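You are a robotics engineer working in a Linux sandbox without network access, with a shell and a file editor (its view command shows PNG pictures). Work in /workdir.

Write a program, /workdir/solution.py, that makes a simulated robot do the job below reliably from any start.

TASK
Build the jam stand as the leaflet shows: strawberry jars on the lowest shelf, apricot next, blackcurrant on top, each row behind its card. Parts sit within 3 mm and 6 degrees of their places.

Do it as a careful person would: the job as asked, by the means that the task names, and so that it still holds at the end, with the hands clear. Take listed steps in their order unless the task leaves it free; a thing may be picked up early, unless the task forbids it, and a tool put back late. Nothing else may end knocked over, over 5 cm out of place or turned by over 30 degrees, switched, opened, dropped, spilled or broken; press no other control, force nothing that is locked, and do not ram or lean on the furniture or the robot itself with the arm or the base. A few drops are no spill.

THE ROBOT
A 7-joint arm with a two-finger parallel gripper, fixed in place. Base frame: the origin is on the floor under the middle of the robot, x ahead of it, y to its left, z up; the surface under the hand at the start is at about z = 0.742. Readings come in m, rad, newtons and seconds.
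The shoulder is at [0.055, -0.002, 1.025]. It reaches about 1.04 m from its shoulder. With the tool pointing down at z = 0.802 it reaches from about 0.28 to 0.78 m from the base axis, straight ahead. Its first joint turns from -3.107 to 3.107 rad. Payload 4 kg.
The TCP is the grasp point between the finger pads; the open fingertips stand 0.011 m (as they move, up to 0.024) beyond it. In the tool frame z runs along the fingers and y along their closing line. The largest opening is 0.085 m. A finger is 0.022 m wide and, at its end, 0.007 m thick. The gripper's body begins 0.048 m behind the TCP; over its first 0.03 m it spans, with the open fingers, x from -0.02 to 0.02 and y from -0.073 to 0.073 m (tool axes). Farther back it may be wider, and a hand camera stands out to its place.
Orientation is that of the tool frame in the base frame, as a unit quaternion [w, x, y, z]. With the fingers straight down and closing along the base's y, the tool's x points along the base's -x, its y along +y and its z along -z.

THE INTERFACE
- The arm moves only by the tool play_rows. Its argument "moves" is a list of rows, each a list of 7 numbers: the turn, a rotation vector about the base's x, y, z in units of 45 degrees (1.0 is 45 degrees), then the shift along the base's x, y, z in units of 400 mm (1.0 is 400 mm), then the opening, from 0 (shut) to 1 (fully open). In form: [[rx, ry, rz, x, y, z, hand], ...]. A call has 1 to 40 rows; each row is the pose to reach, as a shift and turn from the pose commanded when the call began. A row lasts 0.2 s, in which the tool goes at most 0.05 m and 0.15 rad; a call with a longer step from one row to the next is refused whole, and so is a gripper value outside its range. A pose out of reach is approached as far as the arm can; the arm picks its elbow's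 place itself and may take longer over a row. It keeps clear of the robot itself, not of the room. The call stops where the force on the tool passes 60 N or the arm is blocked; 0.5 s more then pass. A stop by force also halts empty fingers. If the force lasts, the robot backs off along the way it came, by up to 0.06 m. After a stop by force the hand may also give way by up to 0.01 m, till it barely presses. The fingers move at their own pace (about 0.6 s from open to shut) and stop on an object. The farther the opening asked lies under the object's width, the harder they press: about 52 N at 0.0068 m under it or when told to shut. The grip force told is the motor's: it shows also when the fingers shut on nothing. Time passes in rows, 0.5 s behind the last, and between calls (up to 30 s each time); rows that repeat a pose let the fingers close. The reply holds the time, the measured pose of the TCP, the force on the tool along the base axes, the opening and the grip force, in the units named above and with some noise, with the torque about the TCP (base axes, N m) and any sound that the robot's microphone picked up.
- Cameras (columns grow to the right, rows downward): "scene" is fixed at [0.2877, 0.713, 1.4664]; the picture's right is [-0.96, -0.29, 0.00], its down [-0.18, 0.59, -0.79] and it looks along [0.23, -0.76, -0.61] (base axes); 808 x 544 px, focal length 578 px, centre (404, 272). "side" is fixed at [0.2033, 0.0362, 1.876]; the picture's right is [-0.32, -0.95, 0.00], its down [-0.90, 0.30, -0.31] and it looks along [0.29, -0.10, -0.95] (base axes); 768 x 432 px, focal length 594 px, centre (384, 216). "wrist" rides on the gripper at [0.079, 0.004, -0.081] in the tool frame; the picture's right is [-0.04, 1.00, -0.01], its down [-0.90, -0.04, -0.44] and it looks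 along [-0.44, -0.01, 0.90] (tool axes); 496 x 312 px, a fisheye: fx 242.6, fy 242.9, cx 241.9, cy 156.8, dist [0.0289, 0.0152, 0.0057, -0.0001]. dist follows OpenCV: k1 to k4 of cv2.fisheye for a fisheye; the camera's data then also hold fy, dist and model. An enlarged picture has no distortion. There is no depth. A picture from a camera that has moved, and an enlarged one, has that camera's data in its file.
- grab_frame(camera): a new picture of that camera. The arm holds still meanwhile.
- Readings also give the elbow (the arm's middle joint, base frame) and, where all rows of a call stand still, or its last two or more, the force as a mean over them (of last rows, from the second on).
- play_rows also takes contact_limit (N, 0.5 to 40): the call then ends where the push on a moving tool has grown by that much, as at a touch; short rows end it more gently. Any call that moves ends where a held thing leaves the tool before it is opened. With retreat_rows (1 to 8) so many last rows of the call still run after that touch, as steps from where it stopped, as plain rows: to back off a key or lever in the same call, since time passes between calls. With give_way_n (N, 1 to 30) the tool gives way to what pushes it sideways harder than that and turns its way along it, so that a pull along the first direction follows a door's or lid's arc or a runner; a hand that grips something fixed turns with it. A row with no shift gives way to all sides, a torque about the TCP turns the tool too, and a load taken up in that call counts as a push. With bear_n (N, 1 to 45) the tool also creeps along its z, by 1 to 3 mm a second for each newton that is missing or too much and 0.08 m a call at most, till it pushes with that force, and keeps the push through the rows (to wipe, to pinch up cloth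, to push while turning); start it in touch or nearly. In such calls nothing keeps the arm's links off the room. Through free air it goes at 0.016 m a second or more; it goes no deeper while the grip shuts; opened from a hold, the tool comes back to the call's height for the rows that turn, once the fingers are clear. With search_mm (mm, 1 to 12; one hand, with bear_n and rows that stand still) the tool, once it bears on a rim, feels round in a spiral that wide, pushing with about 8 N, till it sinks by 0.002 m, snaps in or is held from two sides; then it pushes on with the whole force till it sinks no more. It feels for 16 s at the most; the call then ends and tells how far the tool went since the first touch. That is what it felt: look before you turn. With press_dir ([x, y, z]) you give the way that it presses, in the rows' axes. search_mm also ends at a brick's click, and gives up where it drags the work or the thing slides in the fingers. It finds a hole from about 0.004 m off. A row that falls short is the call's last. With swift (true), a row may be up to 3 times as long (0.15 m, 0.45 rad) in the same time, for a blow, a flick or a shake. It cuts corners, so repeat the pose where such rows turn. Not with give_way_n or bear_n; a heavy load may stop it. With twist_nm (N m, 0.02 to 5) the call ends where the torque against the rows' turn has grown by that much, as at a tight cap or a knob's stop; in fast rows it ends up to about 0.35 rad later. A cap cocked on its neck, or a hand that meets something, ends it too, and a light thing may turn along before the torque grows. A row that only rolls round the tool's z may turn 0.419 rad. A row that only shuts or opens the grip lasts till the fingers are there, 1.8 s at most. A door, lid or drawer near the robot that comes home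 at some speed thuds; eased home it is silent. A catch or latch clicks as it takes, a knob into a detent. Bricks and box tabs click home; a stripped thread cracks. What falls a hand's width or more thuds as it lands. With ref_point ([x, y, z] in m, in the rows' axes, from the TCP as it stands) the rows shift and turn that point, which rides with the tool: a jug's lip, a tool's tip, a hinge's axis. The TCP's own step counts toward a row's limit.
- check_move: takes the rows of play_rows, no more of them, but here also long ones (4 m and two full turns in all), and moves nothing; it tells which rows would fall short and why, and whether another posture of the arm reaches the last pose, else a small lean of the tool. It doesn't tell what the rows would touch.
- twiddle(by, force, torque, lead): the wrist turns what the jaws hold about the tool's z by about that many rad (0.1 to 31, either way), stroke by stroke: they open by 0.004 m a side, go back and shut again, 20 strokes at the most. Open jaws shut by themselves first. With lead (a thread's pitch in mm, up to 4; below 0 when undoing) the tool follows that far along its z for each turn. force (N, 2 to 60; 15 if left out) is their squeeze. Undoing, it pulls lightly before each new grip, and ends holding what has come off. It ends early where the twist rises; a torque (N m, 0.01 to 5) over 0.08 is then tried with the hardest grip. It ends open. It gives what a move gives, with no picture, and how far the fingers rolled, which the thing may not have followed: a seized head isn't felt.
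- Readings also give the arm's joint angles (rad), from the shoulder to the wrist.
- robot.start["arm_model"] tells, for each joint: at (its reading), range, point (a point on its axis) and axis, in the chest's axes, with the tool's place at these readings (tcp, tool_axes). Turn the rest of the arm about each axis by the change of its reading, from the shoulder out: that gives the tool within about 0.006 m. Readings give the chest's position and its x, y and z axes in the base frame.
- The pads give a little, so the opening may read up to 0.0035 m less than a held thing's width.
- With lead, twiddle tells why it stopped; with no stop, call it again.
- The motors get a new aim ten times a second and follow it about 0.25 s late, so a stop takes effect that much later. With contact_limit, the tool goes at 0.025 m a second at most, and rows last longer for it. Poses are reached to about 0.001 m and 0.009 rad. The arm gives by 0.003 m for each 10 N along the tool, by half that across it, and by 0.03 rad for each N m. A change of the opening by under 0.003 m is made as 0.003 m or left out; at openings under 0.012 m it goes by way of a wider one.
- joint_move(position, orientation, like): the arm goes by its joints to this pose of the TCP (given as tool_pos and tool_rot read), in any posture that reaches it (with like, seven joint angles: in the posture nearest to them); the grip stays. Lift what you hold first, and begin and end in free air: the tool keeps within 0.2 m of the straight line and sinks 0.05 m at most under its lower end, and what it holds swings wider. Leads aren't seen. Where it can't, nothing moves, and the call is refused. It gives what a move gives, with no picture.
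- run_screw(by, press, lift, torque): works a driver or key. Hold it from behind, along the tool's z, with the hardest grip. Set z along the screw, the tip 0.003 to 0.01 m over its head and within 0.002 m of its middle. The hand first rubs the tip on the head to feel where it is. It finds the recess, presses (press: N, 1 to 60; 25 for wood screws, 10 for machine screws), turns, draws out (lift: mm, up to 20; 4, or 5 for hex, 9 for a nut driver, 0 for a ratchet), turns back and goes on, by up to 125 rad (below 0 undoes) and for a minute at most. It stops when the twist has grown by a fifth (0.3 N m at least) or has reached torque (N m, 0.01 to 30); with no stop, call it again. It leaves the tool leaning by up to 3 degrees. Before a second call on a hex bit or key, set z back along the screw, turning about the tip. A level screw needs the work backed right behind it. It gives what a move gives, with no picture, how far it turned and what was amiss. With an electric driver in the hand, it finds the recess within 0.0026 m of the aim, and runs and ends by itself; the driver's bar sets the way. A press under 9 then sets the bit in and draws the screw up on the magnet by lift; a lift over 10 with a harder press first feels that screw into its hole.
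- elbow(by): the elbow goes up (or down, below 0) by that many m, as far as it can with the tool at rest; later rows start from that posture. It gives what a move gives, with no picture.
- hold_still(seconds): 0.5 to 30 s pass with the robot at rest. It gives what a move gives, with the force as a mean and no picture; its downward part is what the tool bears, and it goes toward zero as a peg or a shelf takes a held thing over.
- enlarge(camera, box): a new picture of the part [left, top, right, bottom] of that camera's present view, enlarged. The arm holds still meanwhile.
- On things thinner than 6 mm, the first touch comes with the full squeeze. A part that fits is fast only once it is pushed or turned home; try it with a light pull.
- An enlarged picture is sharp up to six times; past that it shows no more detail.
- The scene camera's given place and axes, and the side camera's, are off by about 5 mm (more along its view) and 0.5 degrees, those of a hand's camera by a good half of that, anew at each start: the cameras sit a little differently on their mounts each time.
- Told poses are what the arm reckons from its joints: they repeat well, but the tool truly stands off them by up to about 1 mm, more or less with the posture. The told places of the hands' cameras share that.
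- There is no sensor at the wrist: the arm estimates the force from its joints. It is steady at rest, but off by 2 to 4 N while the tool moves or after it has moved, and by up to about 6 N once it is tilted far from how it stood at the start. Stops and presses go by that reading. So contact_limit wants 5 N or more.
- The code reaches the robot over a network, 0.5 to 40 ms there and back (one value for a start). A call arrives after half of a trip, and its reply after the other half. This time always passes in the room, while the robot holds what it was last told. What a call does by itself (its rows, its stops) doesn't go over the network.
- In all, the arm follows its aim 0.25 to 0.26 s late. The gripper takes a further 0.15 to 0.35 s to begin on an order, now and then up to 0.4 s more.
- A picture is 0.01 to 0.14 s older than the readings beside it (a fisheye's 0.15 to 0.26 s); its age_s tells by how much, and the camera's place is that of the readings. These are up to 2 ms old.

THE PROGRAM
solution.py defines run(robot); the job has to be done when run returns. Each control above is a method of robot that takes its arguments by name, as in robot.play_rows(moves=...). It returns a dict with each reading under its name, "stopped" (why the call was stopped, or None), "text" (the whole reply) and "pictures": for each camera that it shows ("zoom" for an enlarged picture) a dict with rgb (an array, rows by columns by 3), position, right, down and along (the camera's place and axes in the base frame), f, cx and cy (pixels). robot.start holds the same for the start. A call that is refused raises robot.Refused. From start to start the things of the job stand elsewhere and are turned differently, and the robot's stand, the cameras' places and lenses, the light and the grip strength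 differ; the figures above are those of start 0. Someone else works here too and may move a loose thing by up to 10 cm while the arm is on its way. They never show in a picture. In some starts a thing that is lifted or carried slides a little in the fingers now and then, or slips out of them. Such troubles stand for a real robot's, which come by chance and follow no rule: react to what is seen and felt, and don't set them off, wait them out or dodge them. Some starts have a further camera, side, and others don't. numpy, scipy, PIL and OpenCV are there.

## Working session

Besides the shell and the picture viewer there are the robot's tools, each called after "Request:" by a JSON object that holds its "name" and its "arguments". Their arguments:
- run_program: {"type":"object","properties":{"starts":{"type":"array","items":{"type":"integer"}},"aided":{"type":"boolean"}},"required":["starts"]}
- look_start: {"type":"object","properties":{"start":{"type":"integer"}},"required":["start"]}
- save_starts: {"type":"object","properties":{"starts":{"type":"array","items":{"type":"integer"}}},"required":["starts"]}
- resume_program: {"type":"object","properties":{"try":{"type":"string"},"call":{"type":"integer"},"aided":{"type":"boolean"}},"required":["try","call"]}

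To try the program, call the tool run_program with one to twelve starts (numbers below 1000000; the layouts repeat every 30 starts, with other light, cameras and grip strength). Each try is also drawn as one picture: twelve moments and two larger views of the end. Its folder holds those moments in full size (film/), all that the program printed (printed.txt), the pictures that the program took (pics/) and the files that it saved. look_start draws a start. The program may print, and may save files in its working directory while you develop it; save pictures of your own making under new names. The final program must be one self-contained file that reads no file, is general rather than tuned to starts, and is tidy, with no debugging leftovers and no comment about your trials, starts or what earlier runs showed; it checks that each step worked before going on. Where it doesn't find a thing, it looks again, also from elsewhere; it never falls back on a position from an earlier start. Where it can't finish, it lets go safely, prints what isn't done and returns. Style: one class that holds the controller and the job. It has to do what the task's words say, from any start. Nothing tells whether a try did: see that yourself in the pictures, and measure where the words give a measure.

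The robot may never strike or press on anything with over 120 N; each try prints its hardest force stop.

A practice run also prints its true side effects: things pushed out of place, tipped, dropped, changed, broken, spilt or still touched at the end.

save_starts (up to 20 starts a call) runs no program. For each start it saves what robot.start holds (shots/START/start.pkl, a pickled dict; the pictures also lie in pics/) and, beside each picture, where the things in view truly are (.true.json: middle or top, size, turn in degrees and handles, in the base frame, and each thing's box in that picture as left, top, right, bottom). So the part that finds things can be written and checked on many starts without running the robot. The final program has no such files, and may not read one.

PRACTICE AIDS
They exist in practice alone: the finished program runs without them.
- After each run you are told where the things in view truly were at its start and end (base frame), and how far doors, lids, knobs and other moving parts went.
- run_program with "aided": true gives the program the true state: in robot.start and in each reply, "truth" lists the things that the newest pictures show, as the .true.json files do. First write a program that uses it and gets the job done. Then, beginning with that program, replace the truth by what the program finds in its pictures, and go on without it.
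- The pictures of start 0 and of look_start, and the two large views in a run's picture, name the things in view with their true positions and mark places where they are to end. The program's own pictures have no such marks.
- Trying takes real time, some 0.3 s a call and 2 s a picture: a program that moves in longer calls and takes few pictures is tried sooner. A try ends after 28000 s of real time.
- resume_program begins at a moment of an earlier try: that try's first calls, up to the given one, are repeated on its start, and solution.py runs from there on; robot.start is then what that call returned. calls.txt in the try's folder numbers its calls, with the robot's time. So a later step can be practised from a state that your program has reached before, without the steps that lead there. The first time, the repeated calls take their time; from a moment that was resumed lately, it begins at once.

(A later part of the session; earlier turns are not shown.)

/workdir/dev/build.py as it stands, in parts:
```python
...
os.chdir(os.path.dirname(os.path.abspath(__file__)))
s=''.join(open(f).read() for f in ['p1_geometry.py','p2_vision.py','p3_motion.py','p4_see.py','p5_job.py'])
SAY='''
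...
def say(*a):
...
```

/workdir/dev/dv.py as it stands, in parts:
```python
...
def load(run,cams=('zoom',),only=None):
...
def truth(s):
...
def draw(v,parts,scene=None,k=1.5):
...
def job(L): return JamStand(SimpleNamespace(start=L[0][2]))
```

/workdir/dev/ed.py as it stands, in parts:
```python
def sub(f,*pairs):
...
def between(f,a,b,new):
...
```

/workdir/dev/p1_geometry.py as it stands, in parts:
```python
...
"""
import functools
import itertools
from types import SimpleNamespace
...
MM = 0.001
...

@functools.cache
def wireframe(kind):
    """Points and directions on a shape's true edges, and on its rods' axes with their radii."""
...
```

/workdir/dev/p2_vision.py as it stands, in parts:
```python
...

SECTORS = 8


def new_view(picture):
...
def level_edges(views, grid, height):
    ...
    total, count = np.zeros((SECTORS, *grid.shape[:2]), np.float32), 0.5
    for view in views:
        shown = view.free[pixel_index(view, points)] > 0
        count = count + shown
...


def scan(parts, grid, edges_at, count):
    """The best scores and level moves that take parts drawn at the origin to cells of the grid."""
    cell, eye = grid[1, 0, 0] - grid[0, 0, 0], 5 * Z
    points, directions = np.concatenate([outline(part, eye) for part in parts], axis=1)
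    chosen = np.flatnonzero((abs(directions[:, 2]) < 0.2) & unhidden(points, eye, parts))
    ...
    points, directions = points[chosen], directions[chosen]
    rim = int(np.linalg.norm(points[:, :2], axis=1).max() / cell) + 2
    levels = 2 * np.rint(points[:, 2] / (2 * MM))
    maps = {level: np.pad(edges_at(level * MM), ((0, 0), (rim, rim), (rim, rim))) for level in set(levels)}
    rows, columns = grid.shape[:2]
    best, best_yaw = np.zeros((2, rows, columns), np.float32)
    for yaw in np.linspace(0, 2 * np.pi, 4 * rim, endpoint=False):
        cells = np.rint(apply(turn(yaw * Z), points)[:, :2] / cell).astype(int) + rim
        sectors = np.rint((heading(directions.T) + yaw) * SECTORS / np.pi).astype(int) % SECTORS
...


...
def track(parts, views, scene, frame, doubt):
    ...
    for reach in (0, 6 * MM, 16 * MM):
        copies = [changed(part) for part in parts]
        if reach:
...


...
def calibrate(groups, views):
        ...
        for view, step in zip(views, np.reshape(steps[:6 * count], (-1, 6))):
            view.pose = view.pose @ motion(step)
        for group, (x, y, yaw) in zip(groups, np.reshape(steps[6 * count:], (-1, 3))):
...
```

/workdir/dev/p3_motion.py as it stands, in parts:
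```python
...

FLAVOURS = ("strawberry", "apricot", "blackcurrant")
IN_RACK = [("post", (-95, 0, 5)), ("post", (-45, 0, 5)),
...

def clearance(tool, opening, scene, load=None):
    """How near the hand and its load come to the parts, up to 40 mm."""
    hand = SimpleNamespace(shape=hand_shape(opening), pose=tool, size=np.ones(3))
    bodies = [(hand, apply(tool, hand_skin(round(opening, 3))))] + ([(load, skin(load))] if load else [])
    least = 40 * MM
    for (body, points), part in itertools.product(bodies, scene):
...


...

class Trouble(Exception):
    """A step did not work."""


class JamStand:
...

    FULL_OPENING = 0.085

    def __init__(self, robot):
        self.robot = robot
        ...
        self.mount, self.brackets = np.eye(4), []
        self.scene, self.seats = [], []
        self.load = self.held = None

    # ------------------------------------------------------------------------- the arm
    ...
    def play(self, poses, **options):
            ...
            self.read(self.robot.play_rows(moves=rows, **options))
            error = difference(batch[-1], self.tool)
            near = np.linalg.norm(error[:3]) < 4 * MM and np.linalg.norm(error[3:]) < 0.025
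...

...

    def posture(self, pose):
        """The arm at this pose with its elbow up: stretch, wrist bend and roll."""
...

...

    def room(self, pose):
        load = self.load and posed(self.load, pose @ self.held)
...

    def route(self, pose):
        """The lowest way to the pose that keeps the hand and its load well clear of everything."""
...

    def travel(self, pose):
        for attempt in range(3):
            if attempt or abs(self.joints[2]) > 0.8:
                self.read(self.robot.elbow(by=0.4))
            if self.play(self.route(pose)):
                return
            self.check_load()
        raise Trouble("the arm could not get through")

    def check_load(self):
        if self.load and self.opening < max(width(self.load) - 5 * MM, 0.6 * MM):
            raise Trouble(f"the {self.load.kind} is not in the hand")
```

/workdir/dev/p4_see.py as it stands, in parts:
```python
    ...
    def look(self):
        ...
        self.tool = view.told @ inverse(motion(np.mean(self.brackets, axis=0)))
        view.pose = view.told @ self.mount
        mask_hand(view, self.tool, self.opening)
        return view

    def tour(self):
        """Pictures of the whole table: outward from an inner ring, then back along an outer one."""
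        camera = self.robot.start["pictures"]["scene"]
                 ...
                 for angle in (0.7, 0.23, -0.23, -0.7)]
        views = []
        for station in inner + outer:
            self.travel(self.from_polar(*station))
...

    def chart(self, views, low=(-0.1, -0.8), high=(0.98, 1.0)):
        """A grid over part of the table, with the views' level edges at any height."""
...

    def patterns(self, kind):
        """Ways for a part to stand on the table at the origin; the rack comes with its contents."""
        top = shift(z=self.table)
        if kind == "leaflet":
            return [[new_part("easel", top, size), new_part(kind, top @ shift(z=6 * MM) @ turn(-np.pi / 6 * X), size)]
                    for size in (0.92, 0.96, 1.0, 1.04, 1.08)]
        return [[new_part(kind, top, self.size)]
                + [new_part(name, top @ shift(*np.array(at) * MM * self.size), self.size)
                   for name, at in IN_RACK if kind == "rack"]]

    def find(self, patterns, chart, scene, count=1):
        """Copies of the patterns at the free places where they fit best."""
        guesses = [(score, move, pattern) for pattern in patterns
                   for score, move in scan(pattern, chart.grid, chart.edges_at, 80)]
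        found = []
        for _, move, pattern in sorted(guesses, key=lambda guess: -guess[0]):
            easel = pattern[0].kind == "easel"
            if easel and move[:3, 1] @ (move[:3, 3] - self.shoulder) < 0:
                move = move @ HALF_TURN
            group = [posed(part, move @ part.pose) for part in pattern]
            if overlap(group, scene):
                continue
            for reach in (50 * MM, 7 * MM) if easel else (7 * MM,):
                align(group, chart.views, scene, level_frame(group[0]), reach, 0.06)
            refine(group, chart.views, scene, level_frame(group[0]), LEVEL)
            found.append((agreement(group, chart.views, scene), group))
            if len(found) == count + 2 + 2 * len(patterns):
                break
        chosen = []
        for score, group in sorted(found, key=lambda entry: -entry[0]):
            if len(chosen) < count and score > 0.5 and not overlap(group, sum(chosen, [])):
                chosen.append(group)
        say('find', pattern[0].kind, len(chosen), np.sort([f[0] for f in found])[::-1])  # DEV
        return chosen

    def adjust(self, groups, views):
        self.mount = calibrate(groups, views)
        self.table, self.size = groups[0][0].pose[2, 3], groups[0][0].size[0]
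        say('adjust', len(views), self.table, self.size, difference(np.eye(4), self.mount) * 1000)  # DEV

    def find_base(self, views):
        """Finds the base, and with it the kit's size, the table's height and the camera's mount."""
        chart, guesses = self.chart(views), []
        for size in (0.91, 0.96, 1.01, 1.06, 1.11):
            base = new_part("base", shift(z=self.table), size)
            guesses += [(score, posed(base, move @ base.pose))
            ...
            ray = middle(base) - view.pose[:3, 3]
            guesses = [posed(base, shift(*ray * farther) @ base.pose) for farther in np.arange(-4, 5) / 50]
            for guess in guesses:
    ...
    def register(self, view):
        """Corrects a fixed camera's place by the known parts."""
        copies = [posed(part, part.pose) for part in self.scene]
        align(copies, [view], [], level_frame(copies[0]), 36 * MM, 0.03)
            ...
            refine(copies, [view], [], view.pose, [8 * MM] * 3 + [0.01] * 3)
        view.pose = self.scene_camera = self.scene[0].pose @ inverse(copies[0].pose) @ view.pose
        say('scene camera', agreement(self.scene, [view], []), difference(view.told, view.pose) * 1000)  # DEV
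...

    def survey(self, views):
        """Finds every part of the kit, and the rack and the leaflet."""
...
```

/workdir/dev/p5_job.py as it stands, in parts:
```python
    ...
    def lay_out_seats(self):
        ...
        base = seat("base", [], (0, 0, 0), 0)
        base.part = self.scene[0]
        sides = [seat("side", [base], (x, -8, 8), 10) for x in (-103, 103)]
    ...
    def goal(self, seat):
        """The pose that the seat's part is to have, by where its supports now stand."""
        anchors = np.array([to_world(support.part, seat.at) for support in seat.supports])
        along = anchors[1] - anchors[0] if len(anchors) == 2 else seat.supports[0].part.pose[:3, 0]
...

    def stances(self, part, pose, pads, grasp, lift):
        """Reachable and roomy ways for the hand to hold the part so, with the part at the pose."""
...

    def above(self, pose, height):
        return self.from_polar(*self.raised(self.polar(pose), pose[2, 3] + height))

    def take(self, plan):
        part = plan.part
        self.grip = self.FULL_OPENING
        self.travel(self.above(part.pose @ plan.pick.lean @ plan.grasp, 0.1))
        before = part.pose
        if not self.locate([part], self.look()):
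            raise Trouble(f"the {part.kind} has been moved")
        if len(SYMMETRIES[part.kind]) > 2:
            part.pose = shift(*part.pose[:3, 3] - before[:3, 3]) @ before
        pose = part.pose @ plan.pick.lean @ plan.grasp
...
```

View /workdir/dev/a.png

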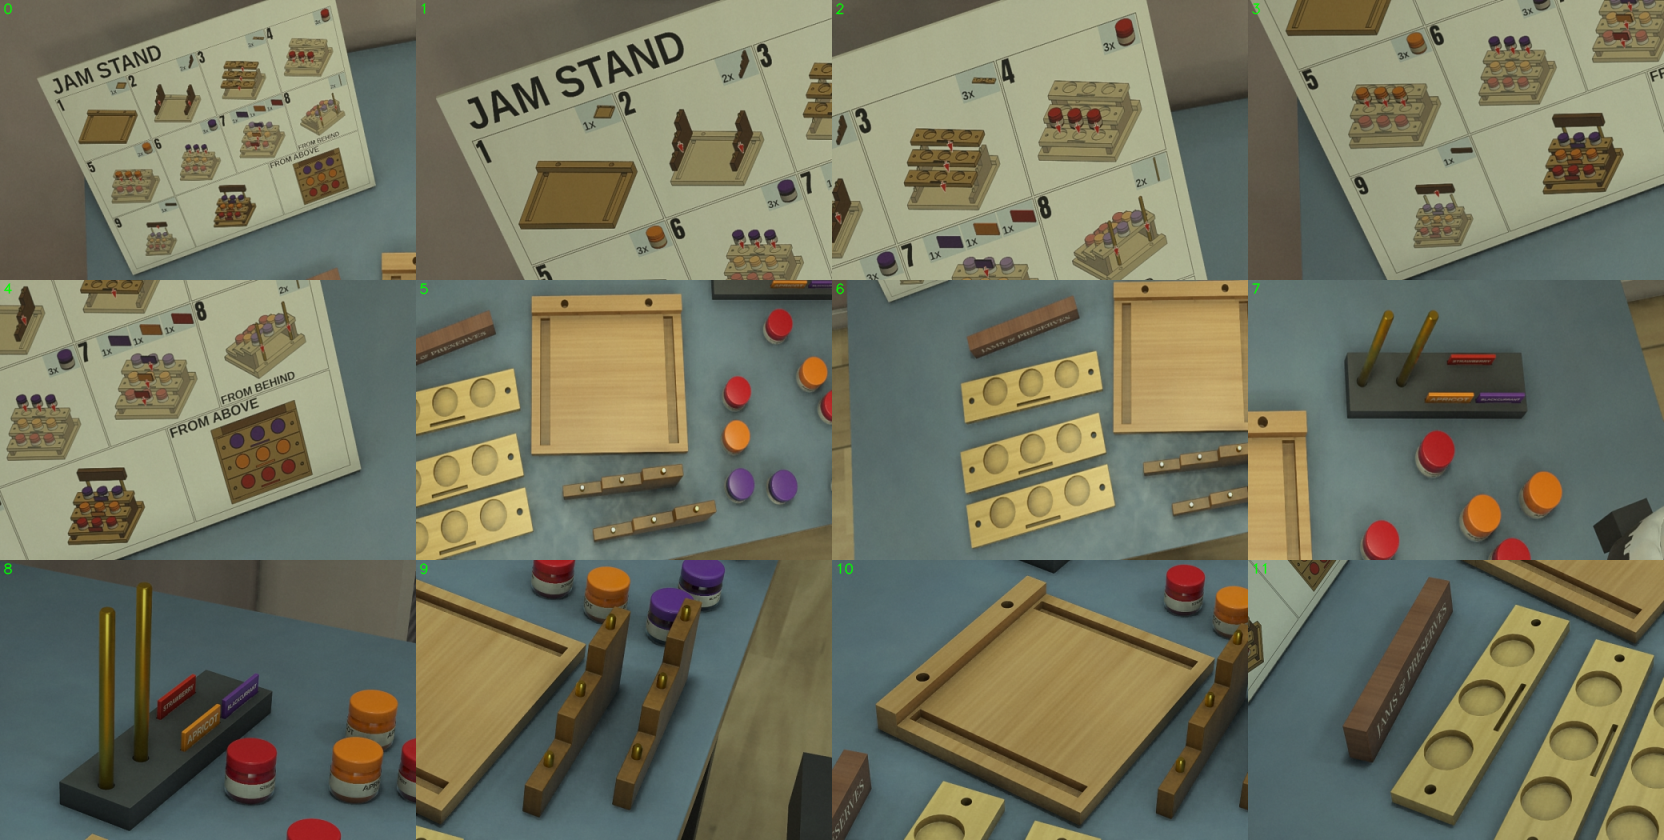

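```bash
cd /workdir/dev; cat > e2.py <<'E'
from ed import *
f='p3_motion.py'
between(f,'FLAVOURS = (','def clearance(','''KIT = {"shelf": 3, "side": 2, "rack": 1, "sign": 1, "jar": 9}
IN_RACK = [("post", (-95, 0, 5)), ("post", (-45, 0, 5)),
           ("card", (44, 22, 11)), ("card", (12, -22, 11)), ("card", (76, -22, 11))]
FLAVOURS = ("strawberry", "apricot", "blackcurrant")
ROUND = ("jar", "post")
LEVEL = np.array([5 * MM, 5 * MM, 0, 0, 0, 0.05])
SPINS = [turn(angle * Z) for angle in np.radians(np.arange(0, 360, 15))]
SYMMETRIES = {"side": SPINS[:1], "shelf": SPINS[:1], "jar": SPINS, "card": SPINS[::12],
              "post": SPINS, "sign": SPINS[::12]}
# Quarter turns that lay a part on its other faces.
FACES = {"side": [Y, -Y], "shelf": [X, -X, 2 * X], "jar": [X], "card": [X], "post": [X], "sign": [X]}
# Patches that have the flavour's colour, and patches that are paler than the part's other end.
COLOURED = {"jar": [rod(0, 0, 12, 39.5, 39.6), rod(0, 0, 19.3, 34, 36)],
            "card": [box(-24, 24, -0.5, 0.5, 27.9, 28), box(-24, 24, -1.95, 1.95, 13, 26)]}
PALE = {"jar": [rod(0, 0, 19.8, 8, 10)], "card": [box(-18, 18, -1.95, 1.95, 18, 21)],
        "sign": [rod(x, 0, 3, 41.9, 42) for x in (-70, 70)]}
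# Where the pads may take a part: closing axis, width, place, and how much worse that is.
PINCHES = {
    "side": [(X, 15, (0, 19, 48), 0), (X, 15, (0, 38, 58), 0.6), (X, 15, (0, 0, 48), 1),
             (X, 15, (0, 42, 72), 1.2), (X, 15, (0, 58, 74), 2.5), (Y, 60, (0, 60, 76), 12)],
    "shelf": [*((Y, 58.2, (x, 0, z), abs(x) / 20 + (z - 15) / 3)
                for x in range(-90, 91, 15) for z in (15, 19)),
              *((Z, 14, (x, 0, 7), 12) for x in (-90, 90))],
    "jar": [(Y, 39.6, (0, 0, 31), 0), (Y, 39.6, (0, 0, 37), 0.7), (Y, 39.6, (0, 0, 16), 3)],
    "card": [*((Y, 3.8, (x, 0, z), abs(abs(x) - 27) / 4 + (z - 27) / 6)
               for x in (-31, -29, -27, -25, 0, 25, 27, 29, 31) for z in (27, 30)),
             (X, 55.8, (0, 0, 23), 30)],
    "post": [(Y, 12, (0, 0, 100), 0), (Y, 12, (0, 0, 132), 0.8), (Y, 12, (0, 0, 150), 1.5)],
    "sign": [*((Y, 21.6, (x, 0, 30), abs(x) / 20) for x in range(-50, 51, 25)),
             *((Z, 42, (x, 0, 21), 12) for x in (-25, 25))],
}
PAD = 12 * MM


def holds(part):
    """Ways to hold a part as it lies: cost, width, and the pads' and the tool's place in its frame."""
    flips = SPINS[:1] if part.kind in ROUND and upright(part.pose) else SPINS[::12]
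    points = skin(part)
    for axis, width, place, cost in PINCHES[part.kind]:
        axis, width = part.pose[:3, :3] @ axis, width * MM * part.size
        pads = np.array(place) * MM * part.size
        if abs(axis[2]) > 0.8:
            continue
        frame = (shift(*apply(part.pose, pads)) @ turn((heading(axis) - np.pi / 2) * Z)
                 @ turn(np.arcsin(axis[2]) * X))
        for pitch, flip in itertools.product(range(-50, 51, 10), flips):
            tool = frame @ flip @ turn(np.radians(pitch) * Y) @ DOWN @ shift(z=PAD - fingertip(width))
            sunk = points[:, 2].min() + 0.5 * MM - hand_points(tool, width)[:, 2].min()
            tool = shift(z=max(sunk, 0)) @ tool
            hidden = apply(inverse(tool), points)[:, 0].max() < 12 * MM and part.kind == "card"
            if distance(hand(tool, width + 6 * MM), points) > 2 * MM:
                yield SimpleNamespace(cost=cost + abs(pitch) / 25 + 2 * hidden, width=width, pads=pads,
                                      grasp=inverse(part.pose) @ tool)


def upright(pose):
    return pose[2, 2] > 0.995


def hand(tool, opening):
    return SimpleNamespace(shape=hand_shape(opening), pose=tool, size=1)


def hand_points(tool, opening):
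    return apply(tool, hand_skin(round(opening, 4)))


@functools.cache
def hand_skin(opening):
    shape = hand_shape(opening)
    return np.r_[block_edges(shape[[0, 1, 5, 6]], 8 * MM), block_edges(shape, 25 * MM)][:, 0]


''')
between(f,'    hand = SimpleNamespace(shape=hand_shape','    least = 40','''    bodies = [(hand(tool, opening), hand_points(tool, opening))] + ([(load, skin(load))] if load else [])
''')
s=open(f).read();i=s.rindex('@functools.cache\ndef hand_skin');j=s.index('class Trouble');open(f,'w').write(s[:i]+s[j:])
sub(f,'''        self.scene, self.seats = [], []
        self.load = self.held = None
''','''        self.scene, self.lost, self.seats, self.spots = [], [], [], []
        self.load = None
''')
between(f,'            error = difference(batch[-1], self.tool)','    def posture(','''            if not self.stopped:
                self.aim = batch[-1]
            elif "row's line" in self.stopped:
                self.aim = min(self.line(batch, 0.2 * MM),
                               key=lambda pose: np.linalg.norm((pose - self.tool)[:3, 3]))
            else:
                self.aim = self.tool
            if self.stopped or not self.is_at(self.aim, 4 * MM):
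                say('  stop', (self.stopped or '')[:60], difference(batch[-1], self.tool) * 1000)  # DEV
                return False
        return True

    def is_at(self, pose, tolerance):
        return abs(difference(pose, self.tool) * np.repeat([1, 0.1], 3)).max() < tolerance

    def line(self, poses, pace):
        """Rows that lead straight through the poses, by about pace each."""
        rows = []
        for start, end in itertools.pairwise([self.aim, *poses]):
            step = difference(start, end)
            count = int(max(np.linalg.norm(step[:3]) / pace, np.linalg.norm(step[3:]) / 0.1)) + 1
            rows += [nudged(start, step * (k + 1) / count) for k in range(count)]
        return rows

    def slide(self, *poses):
        return self.play(self.line(poses, 14 * MM))

    def creep(self, *poses, pace=5 * MM):
        """Goes slowly through the poses. False if the tool touched something."""
        return self.play(self.line(poses, pace), contact_limit=7)

    def set_grip(self, opening):
        self.grip = float(np.clip(opening, 0, self.FULL_OPENING))
        self.play([self.aim])

    def settle(self):
        self.read(self.robot.hold_still(seconds=0.5))

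    def trim(self, pose, point):
        """Takes out the tool's error at a point, as far as the arm's 1 mm and half-degree steps can."""
        lever, steps = apply(inverse(pose), point), np.repeat([MM, np.radians(0.5)], 3)
        for _ in range(2):
            self.settle()
            error = difference(np.eye(4), inverse(self.tool) @ pose)
            spin = np.fix(error / steps + 0.35 * np.sign(error))[3:] * steps[3:]
            move = (error[:3] + np.cross(error[3:] - spin, lever)) / MM
            say('  trim', error / steps, move)  # DEV
            if abs(move * [1, 1, 0.5]).max() < 0.65 and not spin.any():
                break
            self.creep(self.aim @ motion(np.r_[np.rint(move) * MM, spin]))

''')
between(f,'    def room(','    def route(','''    def above(self, pose, height):
        return self.from_polar(*self.raised(self.polar(pose), pose[2, 3] + height))

    def room(self, pose):
        """How near the hand at this pose, with what it holds, comes to anything."""
        if not self.load:
            return clearance(pose, self.grip, self.scene)
        part = self.load.part
        return clearance(pose, self.load.hold.width, without(self.scene, [part]),
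                         changed(part, pose=pose @ self.load.held))

''')
between(f,'    def travel(',None,'''    def travel(self, pose):
        for attempt in range(2):
            if attempt or abs(self.joints[2]) > 0.8:
                self.read(self.robot.elbow(by=0.4))
            arrived = self.play(self.route(pose))
            self.check_load()
            if arrived:
                return
            self.slide(self.above(self.tool, 40 * MM))
        raise Trouble("the arm could not get through")

    def check_load(self):
        if self.load and not -3 * MM < self.opening - self.load.hold.width < 3 * MM:
            raise Trouble(f"the {self.load.part.kind} is not in the hand as it should be")
''')

f='p4_see.py'
sub(f,'''        view.pose = view.told @ self.mount
        mask_hand''','''        if not self.is_at(self.aim, 1.5 * MM):
            self.aim = self.tool
        view.pose = view.told @ self.mount
        mask_hand''',
'''    def tour(self):
''','''    def look_at(self, part, pose):
        """A picture from just over a grasp of the part. A card shows better from the side."""
        if part.kind == "card":
            inward = pose[:3, 1] * np.copysign(1, pose[:3, 1] @ (self.shoulder - pose[:3, 3]))
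            offset = middle(part) - pose[:3, 3] + 55 * MM * inward - 30 * MM * pose[:3, 0]
            pose = shift(*offset[:2]) @ pose
        self.grip = self.FULL_OPENING
        lift = skin(part)[:, 2].max() + 30 * MM - pose[2, 3]
        while lift < 0.2 and self.room(self.above(pose, lift)) < 12 * MM:
            lift += 10 * MM
        self.travel(self.above(pose, lift))
        return self.look()

    def tour(self):
''','''        views = []
        for station''','''        views, self.grip = [], self.FULL_OPENING
        for station''')
between(f,'    def chart(','    def adjust(','''    def patterns(self, kind):
        """Ways for a thing to stand on the table at the origin; the rack comes with its contents."""
        top = shift(z=self.table)
        if kind == "leaflet":
            leaning = top @ shift(z=6 * MM) @ turn(-np.pi / 6 * X)
            return [[new_part("easel", top, size), new_part(kind, leaning, size)]
                    for size in (0.92, 0.96, 1.0, 1.04, 1.08)]
        return [[new_part(kind, top, self.size)]
                + [new_part(name, top @ shift(*np.array(at) * MM * self.size), self.size)
                   for name, at in IN_RACK if kind == "rack"]]

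    def laid(self, part, quarter_turns):
        """The pose of a part that is turned so and lies on the table at the origin."""
        part = changed(part, pose=turn(np.pi / 2 * quarter_turns))
        return shift(*-middle(part)[:2], self.table - skin(part)[:, 2].min()) @ part.pose

    def guesses(self, patterns, chart):
        """Copies of the patterns at free places of the chart, the likeliest first."""
        peaks = [(score, move, pattern) for pattern in patterns for score, move in scan(pattern, chart, 60)]
        for _, move, pattern in sorted(peaks, key=lambda peak: -peak[0]):
            if pattern[0].kind == "easel" and move[:3, 1] @ (move[:3, 3] - self.shoulder) < 0:
                move = move @ HALF_TURN
            group = [changed(part, pose=move @ part.pose) for part in pattern]
            if not overlap(group, self.scene):
                yield group

    def find(self, patterns, views, count=1):
        """Adds copies of the patterns to the scene where they fit best, and gives them."""
        chart, found, chosen = new_chart([unexplained(view, self.scene) for view in views]), [], []
        for group in itertools.islice(self.guesses(patterns, chart), count + 2 + 2 * len(patterns)):
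            for reach in (50 * MM, 7 * MM) if group[0].kind == "easel" else (7 * MM,):
                align(group, chart.views, self.scene, level_frame(group[0]), reach, 0.06)
            refine(group, views, self.scene, level_frame(group[0]), LEVEL)
            found.append((agreement(group, views, self.scene), group))
        for score, group in sorted(found, key=lambda entry: -entry[0]):
            if len(chosen) < count and score > 0.55 and not overlap(group, self.scene):
                chosen.append(group)
                self.scene += group
        say('find', patterns[0][0].kind, len(chosen), np.sort([f[0] for f in found])[::-1])  # DEV
        return chosen

    def find_again(self, part, views):
        """Looks round a part's last place for it, however it may lie. True if it is there."""
        views = [unexplained(view, self.scene) for view in views]
        chart = new_chart(views, middle(part), min(0.1 + 0.1 * part.misses, 0.6))
        seats = [seat for seat in self.seats if not seat.part][:1]
        poses = [part.pose, *(self.goal(seat) for seat in seats if seat.kind == part.kind)]
        for heights, count in (([0], 5), (np.arange(12, 121, 12) * MM, 9)):
            patterns = [[changed(part, pose=shift(z=height) @ self.laid(part, face))]
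                        for face in [0 * X, *FACES[part.kind]] for height in heights]
            poses += [group[0].pose for group in itertools.islice(self.guesses(patterns, chart), count)]
        found = [(0.45, None)]
        for pose in poses:
            level, loose = changed(part, pose=pose), changed(part, pose=pose)
            level.pose, = track([level], views, self.scene, level_frame(level), LEVEL)[1]
            tumble(loose, views, self.scene)
            for guess, handicap in ((level, 0), (loose, 0.06)):
                self.orient(guess, views)
                if skin(guess)[:, 2].min() > self.table - 4 * MM and not overlap([guess], self.scene):
                    found.append((agreement([guess], views, self.scene) - handicap, guess))
        best = max(found, key=lambda entry: entry[0])[1]
        say('find again', part.kind, np.array([f[0] for f in found[1:]]), best and (middle(best) * 1000, best.pose[2, :3]))  # DEV
        if best:
            part.pose = best.pose
            self.scene.append(part)
        return bool(best)

    def orient(self, part, views):
        """Settles what edges leave open: which end is a part's top, and the spin of a round one."""
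        flipped = changed(part, pose=part.pose @ shift(z=bounds(part.kind)[1, 2] * part.size) @ DOWN)
        if part.kind in PALE:
            part.pose = max(part, flipped,
                            key=lambda guess: colour(guess, PALE[part.kind], views, self.scene).min()).pose
        elif part.kind == "post" and part.pose[:3, 2] @ (self.shoulder + Z - middle(part)) < 0:
            part.pose = flipped.pose
        if part.kind in ROUND:
            part.pose = part.pose @ turn(heading(part.pose[2]) * Z)

''')
between(f,'    def find_base(','        for view in views:\n            ray','''    def find_base(self, views):
        """Finds the base, and with it the kit's size, the table's height and the camera's mount."""
        patterns = [[new_part("base", shift(z=self.table), size)] for size in (0.91, 0.96, 1.01, 1.06, 1.11)]
        (base,), good = next(self.guesses(patterns, new_chart(views))), []
''')
sub(f,'[posed(base, shift(*ray * farther) @ base.pose) for farther in np.arange(-4, 5) / 50]','[changed(base, pose=shift(*ray * k / 50) @ base.pose) for k in range(-4, 5)]',
 'groups[0][0].size[0]','groups[0][0].size','posed(part, part.pose)','changed(part)','view.pose = self.scene_camera = ','view.pose = ')
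between(f,'    def survey(',None,'''    def discover(self, views):
        """Finds every part of the kit, the rack and the leaflet for the first time."""
        self.scene = [self.find_base(views)]
        groups = [self.scene[:1]]
        for kind, count in KIT.items():
            groups += self.find(self.patterns(kind), views, count)
        self.adjust(groups, views)
        overview = self.register(new_view(self.robot.start["pictures"]["scene"]))
        self.spots = [shift(*(middle(a) + middle(b))[:2] / 2) @ turn(heading(a.pose[:3, 0]) * Z)
                      for (a, *_), (b, *_) in itertools.product(groups, repeat=2)]
        self.find(self.patterns("leaflet"), [*views, overview])
        for kind, count in KIT.items():
            self.lost += [[changed(part, pose=self.spots[0] @ part.pose, misses=5)
                           for part in self.patterns(kind)[0]] for _ in range(count - len(self.parts(kind)))]
        self.lay_out_seats()

    def confirm(self, views):
        """Checks that everything is still in its place; what is not counts as lost."""
        stand, racked = self.stand(), self.parts("rack")
        racked += [part for part in without(self.scene, racked)
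                   if racked and upright(part.pose) and distance(racked[0], part.pose[None, :3, 3]) < 0]
        for group in (stand, racked):
            if group and self.locate(group, views) < 0.45:
                self.scene = without(self.scene, group)
                if not self.follow(group, views):
                    self.scene += group
        for seat in self.seats[:0:-1]:
            if seat.part and not any(other.part and support is seat
                                     for other in self.seats for support in other.supports):
                pose = seat.part.pose
                if self.locate([seat.part], views) > 0.4 and self.sits(seat.part, seat):
                    seat.part.pose = pose
                else:
                    seat.part = None
        for part in without(self.scene, self.stand()):
            if part.kind in FACES and self.locate([part], views) < 0.6:
                self.lost.append([part])
        self.scene = without(self.scene, sum(self.lost, []))

    def follow(self, group, views):
        """Looks for parts that have been moved over the table together. True if they are found."""
        back = shift(*-middle(group[0])[:2])
        for copies in self.find([[changed(part, pose=back @ part.pose) for part in group]], views):
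            move_parts(group, copies[0].pose @ inverse(group[0].pose))
            self.scene = without(self.scene, copies) + group
            return True
        return False

    def survey(self, views):
        """Brings what is known of every part up to date."""
        if self.seats:
            self.confirm(views)
        else:
            self.discover(views)
        for group in sorted(self.lost, key=lambda group: -extent(group[0])):
            group[0].misses += 1
            if self.follow(group, views) if group[1:] else self.find_again(group[0], views):
                self.lost = without(self.lost, [group])
        if self.lost:
            raise Trouble(f"a {self.lost[0][0].kind} was not found")
        for kind, patch in COLOURED.items():
            parts = sorted(self.parts(kind), key=lambda part: hue(colour(part, patch, views, self.scene)))
            say(kind, 'hues', np.array([hue(colour(part, patch, views, self.scene)) for part in parts]))  # DEV
            for rank, part in enumerate(parts):
                part.flavour = FLAVOURS[3 * rank // len(parts) - 1]
        for seat in self.seats:
            if not seat.part and all(support.part for support in seat.supports):
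                seat.part = next((part for part in self.spares(seat) if self.sits(part, seat)), None)

    def locate(self, parts, views):
        """Fits parts that stand together to the views, if they are about there. Gives the agreement."""
        score, poses = track(parts, views, self.scene, level_frame(parts[0]), LEVEL)
        say('  locate', parts[0].kind, len(parts), round(score, 2), difference(parts[0].pose, poses[0])[[0, 1, 5]] * 1000)  # DEV
        if score > 0.4:
            for part, pose in zip(parts, poses):
                step = difference(part.pose, pose)
                if part.kind in ROUND:
                    step[3:] = swing(part.pose[:3, 2], pose[:3, 2])
                part.pose = nudged(part.pose, step)
        return score

    def gauge(self, view):
        """Measures whether the load has slid in the hand; it can only move between the pads."""
        part = self.load.part
        part.pose = self.tool @ self.load.held
        pads = self.tool @ shift(z=PAD) @ turn(np.pi / 2 * X)
        score, (pose,) = track([part], [view], self.scene, pads, [MM, MM, 0.3 * MM, 0.01, 0.01, 0.02])
        say('  gauge', round(agreement([part], [view], self.scene), 2), round(score, 2), difference(self.load.held, inverse(self.tool) @ pose) * 1000)  # DEV
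        if score > max(0.5, agreement([part], [view], self.scene) + 0.08):
            part.pose, self.load.held = pose, inverse(self.tool) @ pose
''')
f='p2_vision.py'
sub(f,'''def scan(parts, grid, edges_at, count):
    """The best scores and level moves that take parts drawn at the origin to cells of the grid."""
    cell, eye = grid[1, 0, 0] - grid[0, 0, 0], 5 * Z
''','''def new_chart(views, centre=(0.44, 0.1), reach=(0.54, 0.9)):
    """A grid over part of the table, with the views' level edges at any height."""
    low, high = np.subtract(centre[:2], reach), np.add(centre[:2], reach)
    grid = np.stack(np.meshgrid(*map(np.arange, low, high, (CELL, CELL)), indexing="ij"), axis=2)
    return SimpleNamespace(views=views, grid=grid,
                           edges_at=functools.cache(functools.partial(level_edges, views, grid)))


def scan(parts, chart, count):
    """The best scores and level moves that take parts drawn at the origin to cells of the chart."""
    grid, eye = chart.grid, 5 * Z
''','.max() / cell)','.max() / CELL)','[:, :2] / cell)','[:, :2] / CELL)',
'''    maps = {level: np.pad(edges_at(level * MM), ((0, 0), (rim, rim), (rim, rim))) for level in set(levels)}
''','''    maps = {level: np.pad(chart.edges_at(level * MM), ((0, 0), (rim, rim), (rim, rim)))
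            for level in set(levels)}
''','SECTORS = 8\n','SECTORS = 8\nCELL = 4 * MM\n')

f='p5_job.py'
sub(f,'''base.part = self.scene[0]''','''base.part, = self.parts("base")''',
'''        anchors = np.array(''','''        if not seat.supports:
            return seat.pose
        anchors = np.array(''')
between(f,'    def stances(',None,'''    def sits(self, part, seat):
        errors = [difference(self.goal(seat) @ spin, part.pose) for spin in SYMMETRIES[part.kind]]
        return (upright(part.pose) and np.linalg.norm(errors[0][:3]) < 3 * MM
                and (part.kind in ROUND or min(abs(error[5]) for error in errors) < 0.09))

    def stand(self):
        return [seat.part for seat in self.seats if seat.part]

    def spares(self, seat):
        """The loose parts that suit the seat."""
        return [part for part in without(self.parts(seat.kind), self.stand()) if part.flavour == seat.flavour]

    def stances(self, part, pose, hold):
        """Reachable and roomy ways for the hand to hold the part so, with the part at the pose."""
        others, result = without(self.scene, [part]), []
        for spin in SYMMETRIES[part.kind]:
            if (pose @ spin @ hold.grasp)[2, 2] > -0.55:
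                continue
            for cant in np.radians([0, 2, -2, 4, -4, 6, -6]):
                lean = spin @ shift(*hold.pads) @ turn(cant * hold.grasp[:3, 0]) @ shift(*-hold.pads)
                tool = pose @ lean @ hold.grasp
                strain = max(self.strain(tool), self.strain(shift(z=30 * MM) @ tool))
                if strain < 1:
                    room = clearance(tool, hold.width, others)
                    if room > 0.2 * MM and hand_points(tool, hold.width)[:, 2].min() > self.table - 2 * MM:
                        cost = 2 * strain + 40 * abs(cant) + 10 * np.exp(-room / (3 * MM))
                        result.append(SimpleNamespace(cost=cost, lean=lean, roll=self.polar(tool)[5]))
                    break
        return result

    def plan(self, part, seats):
        """The best way to take the part where it is and to hold it at one of the seats."""
        best, roll = SimpleNamespace(cost=np.inf), self.polar(self.aim)[5]
        for hold in sorted(holds(part), key=lambda hold: hold.cost):
            if hold.cost >= best.cost - 0.3:
                break
            picks = self.stances(part, part.pose, hold)
            for seat in seats if picks else []:
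                for pick, put in itertools.product(picks, self.stances(part, self.goal(seat), hold)):
                    cost = (hold.cost + pick.cost + put.cost
                            + 0.1 * abs(pick.roll - roll) + 0.15 * abs(put.roll - pick.roll))
                    if cost < best.cost:
                        best = SimpleNamespace(cost=cost, part=part, seat=seat, hold=hold, pick=pick, put=put)
        return best

    def free_places(self, part, faces):
        """Roomy places on the table for the part; lying, its top points across the arm's reach."""
        others, places = without(self.scene, [part]), []
        spots = [spot for spot in self.spots if 0.3 < np.hypot(*(spot[:3, 3] - self.shoulder)[:2]) < 0.58]
        spots.sort(key=lambda spot: -min(distance(other, apply(spot, self.table * Z)[None]) for other in others))
        for spot, spin, face in itertools.product(spots[:24:4], SPINS[::3], faces):
            pose = spot @ spin @ self.laid(part, face)
            points = skin(changed(part, pose=pose))
            if (abs(pose[:2, 2] @ unit(spot[:2, 3] - self.shoulder[:2])) < 0.5
                    and min(distance(other, points) for other in others) > 10 * MM):
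                places.append(SimpleNamespace(supports=[], pose=pose, depth=0))
        return places

    def choose(self, seat):
        """The next move for a seat. A part that can't go straight there is first set down better."""
        parts = self.spares(seat)
        parts = [part for part in parts if not upright(part.pose)] or parts
        for faces in (None, [0 * X], [Y, -Y], [X, -X]):
            plans = [self.plan(part, self.free_places(part, faces) if faces else [seat]) for part in parts]
            best = min(plans, key=lambda plan: plan.cost)
            if best.cost < np.inf:
                return best
        raise Trouble(f"the hand can't get at the {seat.kind}")

    # ------------------------------------------------------------------------- the job

    def spread(self, pose, plan):
        """An opening that shares the room beside the part between its side and its neighbours'."""
        others, width = without(self.scene, [plan.part]), plan.hold.width
        shut = clearance(pose, width, others)
        gap = next((gap for gap in (8 * MM, 5 * MM, 3 * MM)
                    if clearance(pose, width + 2 * gap, others) > min(gap / 2, 0.8 * shut)), 2 * MM)
        return min(width + 2 * gap, self.FULL_OPENING)

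    def take(self, plan):
        part, grasp = plan.part, plan.pick.lean @ plan.hold.grasp
        if self.locate([part], [self.look_at(part, part.pose @ grasp)]) < (0.3 if part.misses else 0.6):
            raise Trouble(f"the {part.kind} is no longer where it was")
        pose = part.pose @ grasp
        ready = self.above(pose, min(self.aim[2, 3], skin(part)[:, 2].max() + 32 * MM) - pose[2, 3])
        self.grip = self.spread(pose, plan)
        self.creep(self.above(pose, self.aim[2, 3] - pose[2, 3]), ready)
        self.trim(ready, ready[:3, 3])
        if not self.creep(pose @ inverse(ready) @ self.aim) and not self.is_at(pose, 3 * MM):
            raise Trouble(f"the fingers met something beside the {part.kind}")
        edgewise = part.kind == "card" and plan.hold.width > 10 * MM
        self.set_grip(plan.hold.width - (1.5 * MM if edgewise else 8 * MM))
        self.settle()
        error = difference(np.eye(4), inverse(self.tool) @ pose)
        say('  closed', round(self.opening * 1000, 1), round(plan.hold.width * 1000, 1), error * 1000)  # DEV
        self.load = changed(plan, held=motion(error * [1, 0, 1, 0, 1, 0]) @ inverse(plan.hold.grasp),
                            origin=SimpleNamespace(supports=[], pose=part.pose, depth=20 * MM))
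        self.check_load()
        self.slide(shift(z=30 * MM) @ self.aim)
        self.check_load()

    def put(self, seat, stance):
        """Lowers the load into the seat by sight, then by feel. True if it went all the way down."""
        def target():
            return self.goal(seat) @ stance.lean @ inverse(self.load.held)

        # A shelf keeps away from the next step's riser until it is just over its pegs.
        aside = shift(*self.goal(seat)[:3, 1] * -4 * MM * (self.load.part.kind == "shelf"))
        for spacing in (MM, 2 * MM):
            self.travel(self.above(aside @ target(), seat.depth + 26 * MM))
            view = self.look()
            self.check_load()
            self.gauge(view)
            if seat.supports and self.locate(self.stand(), [view]) < 0.5:
                return False
            entry = shift(z=seat.depth + 4 * MM) @ target()
            self.creep(aside @ entry, entry)
            self.trim(entry, (entry @ self.load.held)[:3, 3])
            entry, way = self.aim, []
            for x, y in (0, 0), (1, 0), (-1, 0), (0, 1), (0, -1), (1, 1), (-1, 1), (1, -1), (-1, -1):
                over = shift(*self.goal(seat)[:2, :2] @ (x, y) * spacing) @ entry
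                self.creep(*way, over, shift(z=-seat.depth - 9 * MM) @ over, pace=3.5 * MM)
                self.check_load()
                say('  poke', (x, y), 'err', difference(np.eye(4), inverse(target() @ self.load.held) @ self.tool @ self.load.held) * 1000, self.force)  # DEV
                if (self.tool - target())[2, 3] < 3 * MM or not seat.depth:
                    return True
                way = [over]
            self.slide(*way)
        return False

    def let_go(self):
        """Opens the hand just wide enough and draws it up off the part."""
        load, self.load = self.load, None
        load.part.pose = self.tool @ load.held
        self.set_grip(self.spread(self.tool, load))
        self.slide(self.above(self.aim, max(skin(load.part)[:, 2].max() - self.aim[2, 3], 0) + 30 * MM))

    def carry_out(self, plan):
        """Moves one part and checks that it stands where it should."""
        part, seat = plan.part, plan.seat
        say(part.kind, part.flavour, 'seat' if seat.supports else seat.pose[2, :3], 'cost', round(plan.cost, 2), plan.hold.pads * 1000, 'pitch', round(np.degrees(np.arccos(-plan.hold.grasp[2, 2] * 0.9999))))  # DEV
        self.take(plan)
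        if not self.put(seat, plan.put):
            raise Trouble(f"the {part.kind} did not go into its place")
        self.let_go()
        part.pose = self.goal(seat)
        views = [self.look_at(part, self.aim)]
        if seat.supports:
            self.locate(self.stand(), views)
            part.pose = self.goal(seat)
        if self.locate([part], views) < 0.45 or not (self.sits(part, seat) or not seat.supports):
            raise Trouble(f"the {part.kind} does not sit right")
        seat.part = part

    def free_hand(self):
        """Takes what the hand still holds back to where it was, and lifts the open hand clear."""
        if self.load:
            with contextlib.suppress(Trouble):
                self.check_load()
                self.put(self.load.origin, self.load.pick)
            self.let_go()
        self.slide(self.above(self.aim, np.clip(self.table + 0.25 - self.aim[2, 3], 0, 0.1)))

    def build(self):
        """Looks the table over and does every step that is still open. True if none was."""
        self.survey(self.tour())
        todo = [seat for seat in self.seats if not seat.part]
        for seat in todo:
            for _ in range(4):
                self.carry_out(self.choose(seat))
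                if seat.part:
                    break
            else:
                raise Trouble(f"the {seat.kind} could not be turned upright")
        return not todo

    def run(self):
        for _ in range(self.ROUNDS):
            try:
                if self.build():
                    print("The jam stand is built.")
                    return
            except (Trouble, self.robot.Refused) as trouble:
                print(f"Looking again: {trouble}.")
                say('TROUBLE', trouble)  # DEV
                with contextlib.suppress(self.robot.Refused):
                    self.free_hand()
        todo = [f"{seat.flavour or ''} {seat.kind}".strip() for seat in self.seats if not seat.part]
        print("Not done:", ", ".join(todo) or ("the last check" if self.seats else "the whole stand"))


def run(robot):
    JamStand(robot).run()
''')
sub('p3_motion.py','    FULL_OPENING = 0.085\n','    FULL_OPENING = 0.085\n    ROUNDS = 14\n')
sub('p1_geometry.py','import functools\n','import contextlib\nimport functools\n')
E
python3 e2.py; python3 build.py lib; cat > t3.py <<'E'
from dv import *
for r in sys.argv[1:]:
    s=int(r.split('start')[1]);run='../runs/'+r
    if r<'010': V,L=load(run);V=V[1::3]
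    else: V,L=load(run,only=sorted(pickle.load(open(run+'/states.pkl','rb')))[:8])
    j=job(L);t=time.time();j.survey(V);T=truth(s);b=T[0]
    print('true',b.pose[2,3],b.size,time.time()-t,np.array([min(np.linalg.norm(p.pose[:2,3]-q.pose[:2,3]) for p in j.scene if p.kind==q.kind) for q in T])*1000)
    mont([draw(v,j.scene,k=1) for v in V],f'a{s}.png',4,.8)
    pickle.dump({k:v for k,v in vars(j).items() if k!='robot'},open(f'state{s}.pkl','wb'))
E
cat > t5.py <<'E'
from dv import *
def show(j,plan,t):
    cant=lambda o:round(np.degrees(np.arccos(min(1,o.lean[2,2]))))
    p=plan.part;o=without(j.scene,[p]);a=p.pose@plan.pick.lean@plan.hold.grasp;b=j.goal(plan.seat)@plan.put.lean@plan.hold.grasp
    print(p.kind,'' if plan.seat.supports else plan.seat.pose[2,:3].round(1),'cost %.2f'%plan.cost,(plan.hold.pads*1000).round(),'w %.0f'%(plan.hold.width*1000),'tilt',*np.degrees(np.arccos([-a[2,2]*.99999,-b[2,2]*.99999])).round(),'cant',cant(plan.pick),cant(plan.put),'room %.1f %.1f'%tuple(1000*clearance(x,plan.hold.width,o) for x in(a,b)),'gap %.0f %.0f'%tuple(500*(j.spread(x,plan)-plan.hold.width) for x in(a,b)),'t %.1f'%(time.time()-t))
if __name__=='__main__':
  for s in map(int,sys.argv[1:]):
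    j=JamStand.__new__(JamStand);vars(j).update(pickle.load(open(f'state{s}.pkl','rb')))
    for seat in j.seats[1:]:
        t=time.time();plan=j.choose(seat);show(j,plan,t)
        plan.part.pose=j.goal(seat);seat.part=plan.part
E
export OMP_NUM_THREADS=1 OPENBLAS_NUM_THREADS=1
(python3 t3.py 009_start3 009_start6 010_start0 > o1.txt 2>&1 &  python3 t3.py 009_start19 010_start1 010_start2 010_start4 > o2.txt 2>&1; wait); cat o1.txt o2.txt | grep -v -E "base view|scatter"
```

```text
adjust 6 0.7402 1.0704 [-0.663  2.161  5.594 -3.614 -2.502  6.535]
find shelf 3 [0.891 0.884 0.862 0.469 0.403 0.362 0.237]
find side 2 [0.86  0.754 0.459 0.276 0.268 0.249]
find rack 1 [0.832 0.45  0.327 0.321 0.242]
find sign 1 [0.893 0.404 0.384 0.338 0.277]
find jar 9 [0.819 0.816 0.785 0.783 0.783 0.775 0.773 0.758 0.755 0.462 0.375 0.37  0.335]
adjust 8 0.7408 1.0699 [-0.517  1.889  5.329 -4.57  -2.843  6.907]
scene camera 0.6965 [-6.126 -0.51   2.823 -3.582 -1.147 -5.788]
find easel 1 [0.739 0.714 0.376 0.365 0.365 0.352 0.348 0.344 0.342 0.331 0.327 0.327 0.154]
jar hues [-1.572 -1.568 -1.547  0.004  0.005  0.013  0.472  0.49   0.491]
card hues [-1.402  0.202  0.635]
true 0.739 1.072 48.49722957611084 [0.329 0.076 0.982 0.233 1.135 0.922 1.366 1.074 1.147 0.726 1.164 1.632 0.549 1.373 0.962 0.834]
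adjust 4 0.7426 0.9583 [-2.051  2.591  3.106  8.842 -1.201 -3.088]
find shelf 3 [0.885 0.885 0.856 0.511 0.469 0.447 0.434]
find side 2 [0.818 0.782 0.419 0.39  0.239 0.218]
find rack 1 [0.781 0.302 0.271 0.218 0.189]
find sign 1 [0.845 0.306 0.293 0.279 0.268]
find jar 9 [0.764 0.743 0.739 0.733 0.73  0.729 0.671 0.651 0.632 0.365 0.334 0.298 0.289]
adjust 8 0.7424 0.9578 [-2.493  2.384  3.667  8.458 -0.346 -3.164]
scene camera 0.7339 [ 7.358  1.457 -0.073 -0.904 -2.755 -5.4  ]
find easel 1 [0.68  0.675 0.675 0.59  0.549 0.368 0.342 0.295 0.294 0.27  0.265 0.244 0.237]
jar hues [-1.491 -1.483 -1.452 -0.07  -0.07  -0.068  0.324  0.348  0.349]
card hues [-1.479 -0.103  0.303]
true 0.743 0.96 40.388081312179565 [1.202 0.756 2.166 1.065 1.949 0.993 1.788 1.442 1.258 0.98  0.343 1.402 0.198 0.584 1.296 0.663]
adjust 7 0.7417 1.0152 [ 0.711  0.47   2.368 -0.295  3.607  0.897]
find shelf 3 [0.866 0.852 0.819 0.497 0.476 0.475 0.465]
find side 2 [0.818 0.803 0.465 0.462 0.258 0.239]
find rack 1 [0.75  0.365 0.319 0.23  0.177]
find sign 1 [0.826 0.334 0.325 0.276 0.256]
find jar 9 [0.768 0.733 0.72  0.7   0.696 0.694 0.683 0.647 0.633 0.343 0.318 0.308 0.283]
adjust 8 0.7431 1.0143 [ 0.737  0.648  1.558 -0.518  3.731  1.334]
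scene camera 0.7627 [-2.674 -0.927  9.088  2.365 -5.939 -0.431]
find easel 1 [0.734 0.662 0.576 0.411 0.361 0.262 0.22  0.199 0.162 0.159 0.144 0.144 0.142]
jar hues [-1.467 -1.456 -1.437  0.008  0.009  0.013  0.508  0.562  0.581]
card hues [-1.339  0.109  0.605]
true 0.742 1.016 46.491539001464844 [0.665 0.12  0.056 0.272 0.17  0.575 0.171 0.45  0.248 0.462 0.515 0.229 0.509 0.422 0.22  1.084]
adjust 4 0.7298 0.9582 [-3.157 -3.895 -1.231  6.507  4.144 -0.086]
find shelf 3 [0.789 0.783 0.756 0.43  0.427 0.414 0.405]
find side 2 [0.72  0.698 0.415 0.332 0.28  0.258]
find rack 1 [0.754 0.513 0.304 0.256 0.242]
find sign 1 [0.776 0.355 0.292 0.252 0.237]
find jar 9 [0.726 0.691 0.689 0.686 0.68  0.653 0.636 0.632 0.586 0.366 0.308 0.3   0.254]
adjust 8 0.7365 0.957 [-3.815 -2.645 -7.059  7.172  3.918 -1.027]
scene camera 0.7456 [-0.808 -0.99  -7.528 -4.158  4.592  1.929]
find easel 1 [0.696 0.692 0.65  0.634 0.396 0.39  0.39  0.378 0.292 0.283 0.269 0.248 0.243]
jar hues [-1.642 -1.614 -1.607 -0.049 -0.044 -0.04   0.481  0.483  0.486]
card hues [-1.626 -0.026  0.507]
true 0.739 0.956 51.439411878585815 [0.029 0.428 0.767 0.532 0.345 0.262 0.772 0.658 1.216 0.536 0.899 0.892 0.392 0.881 0.492 0.633]
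adjust 6 0.7484 1.0504 [-3.403 -0.173  2.014  3.651 -1.683 -0.125]
find shelf 3 [0.869 0.851 0.84  0.512 0.475 0.443 0.337]
find side 2 [0.822 0.763 0.272 0.234 0.215 0.17 ]
find rack 1 [0.787 0.357 0.356 0.253 0.234]
find sign 1 [0.827 0.44  0.416 0.399 0.256]
find jar 9 [0.763 0.746 0.708 0.704 0.689 0.672 0.662 0.649 0.616 0.343 0.324 0.31  0.262]
adjust 8 0.7489 1.0493 [-3.631  0.029  1.97   3.671 -1.157  0.001]
scene camera 0.7837 [ 0.309 -1.015  4.021  5.649  1.863  2.586]
find easel 1 [0.705 0.588 0.301 0.294 0.293 0.292 0.291 0.29  0.251 0.243 0.228 0.222 0.216]
jar hues [-1.477 -1.467 -1.448  0.076  0.082  0.082  0.519  0.561  0.58 ]
card hues [-1.471  0.03   0.496]
true 0.748 1.052 44.96277165412903 [0.518 0.318 0.094 0.574 0.555 0.913 0.218 0.408 0.613 0.556 0.764 0.586 0.297 0.572 0.252 0.259]
adjust 6 0.7371 1.0524 [-2.117 -0.221 -0.594 -3.515 -1.827 -0.003]
find shelf 3 [0.902 0.885 0.851 0.507 0.505 0.472 0.452]
find side 2 [0.825 0.784 0.478 0.295 0.279 0.227]
find rack 1 [0.813 0.397 0.322 0.261 0.215]
find sign 1 [0.857 0.336 0.331 0.329 0.313]
find jar 9 [0.769 0.767 0.749 0.744 0.741 0.736 0.735 0.73  0.699 0.325 0.317 0.301 0.298]
adjust 8 0.7381 1.0511 [-2.14   0.488 -1.316 -2.681 -1.71   0.65 ]
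scene camera 0.7619 [-1.118  0.061  2.39  -8.036  1.481  3.67 ]
find easel 1 [0.793 0.487 0.472 0.459 0.458 0.446 0.442 0.41  0.312 0.296 0.29  0.271 0.265]
jar hues [-1.438 -1.431 -1.423 -0.062 -0.062 -0.048  0.393  0.401  0.411]
card hues [-1.221  0.152  0.586]
true 0.737 1.052 44.77704739570618 [1.039 0.556 0.823 0.893 1.064 0.979 0.722 0.248 0.698 0.904 0.707 0.294 0.801 0.891 0.792 0.669]
adjust 4 0.7393 1.0739 [-0.163 -1.477  0.801  2.017  1.691 -5.577]
find shelf 3 [0.844 0.837 0.824 0.456 0.455 0.412 0.325]
find side 2 [0.796 0.719 0.345 0.339 0.319 0.314]
find rack 1 [0.815 0.478 0.342 0.226 0.221]
find sign 1 [0.793 0.291 0.284 0.228 0.225]
find jar 9 [0.778 0.742 0.74  0.717 0.709 0.699 0.693 0.686 0.677 0.346 0.311 0.3   0.267]
adjust 8 0.7355 1.0743 [ 0.254 -2.526  4.636  0.953  1.727 -5.571]
scene camera 0.7237 [ 4.989 -1.403 -2.788 -7.603  9.142 -1.518]
find easel 1 [0.706 0.697 0.409 0.372 0.367 0.34  0.333 0.321 0.318 0.318 0.317 0.269 0.258]
jar hues [-1.509 -1.5   -1.496 -0.006 -0.004 -0.004  0.448  0.462  0.47 ]
card hues [-1.435  0.038  0.461]
true 0.735 1.076 39.97132468223572 [1.123 1.038 1.055 1.289 1.212 0.796 1.147 0.633 1.163 1.032 0.175 1.065 0.971 0.633 0.434 0.852]
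```

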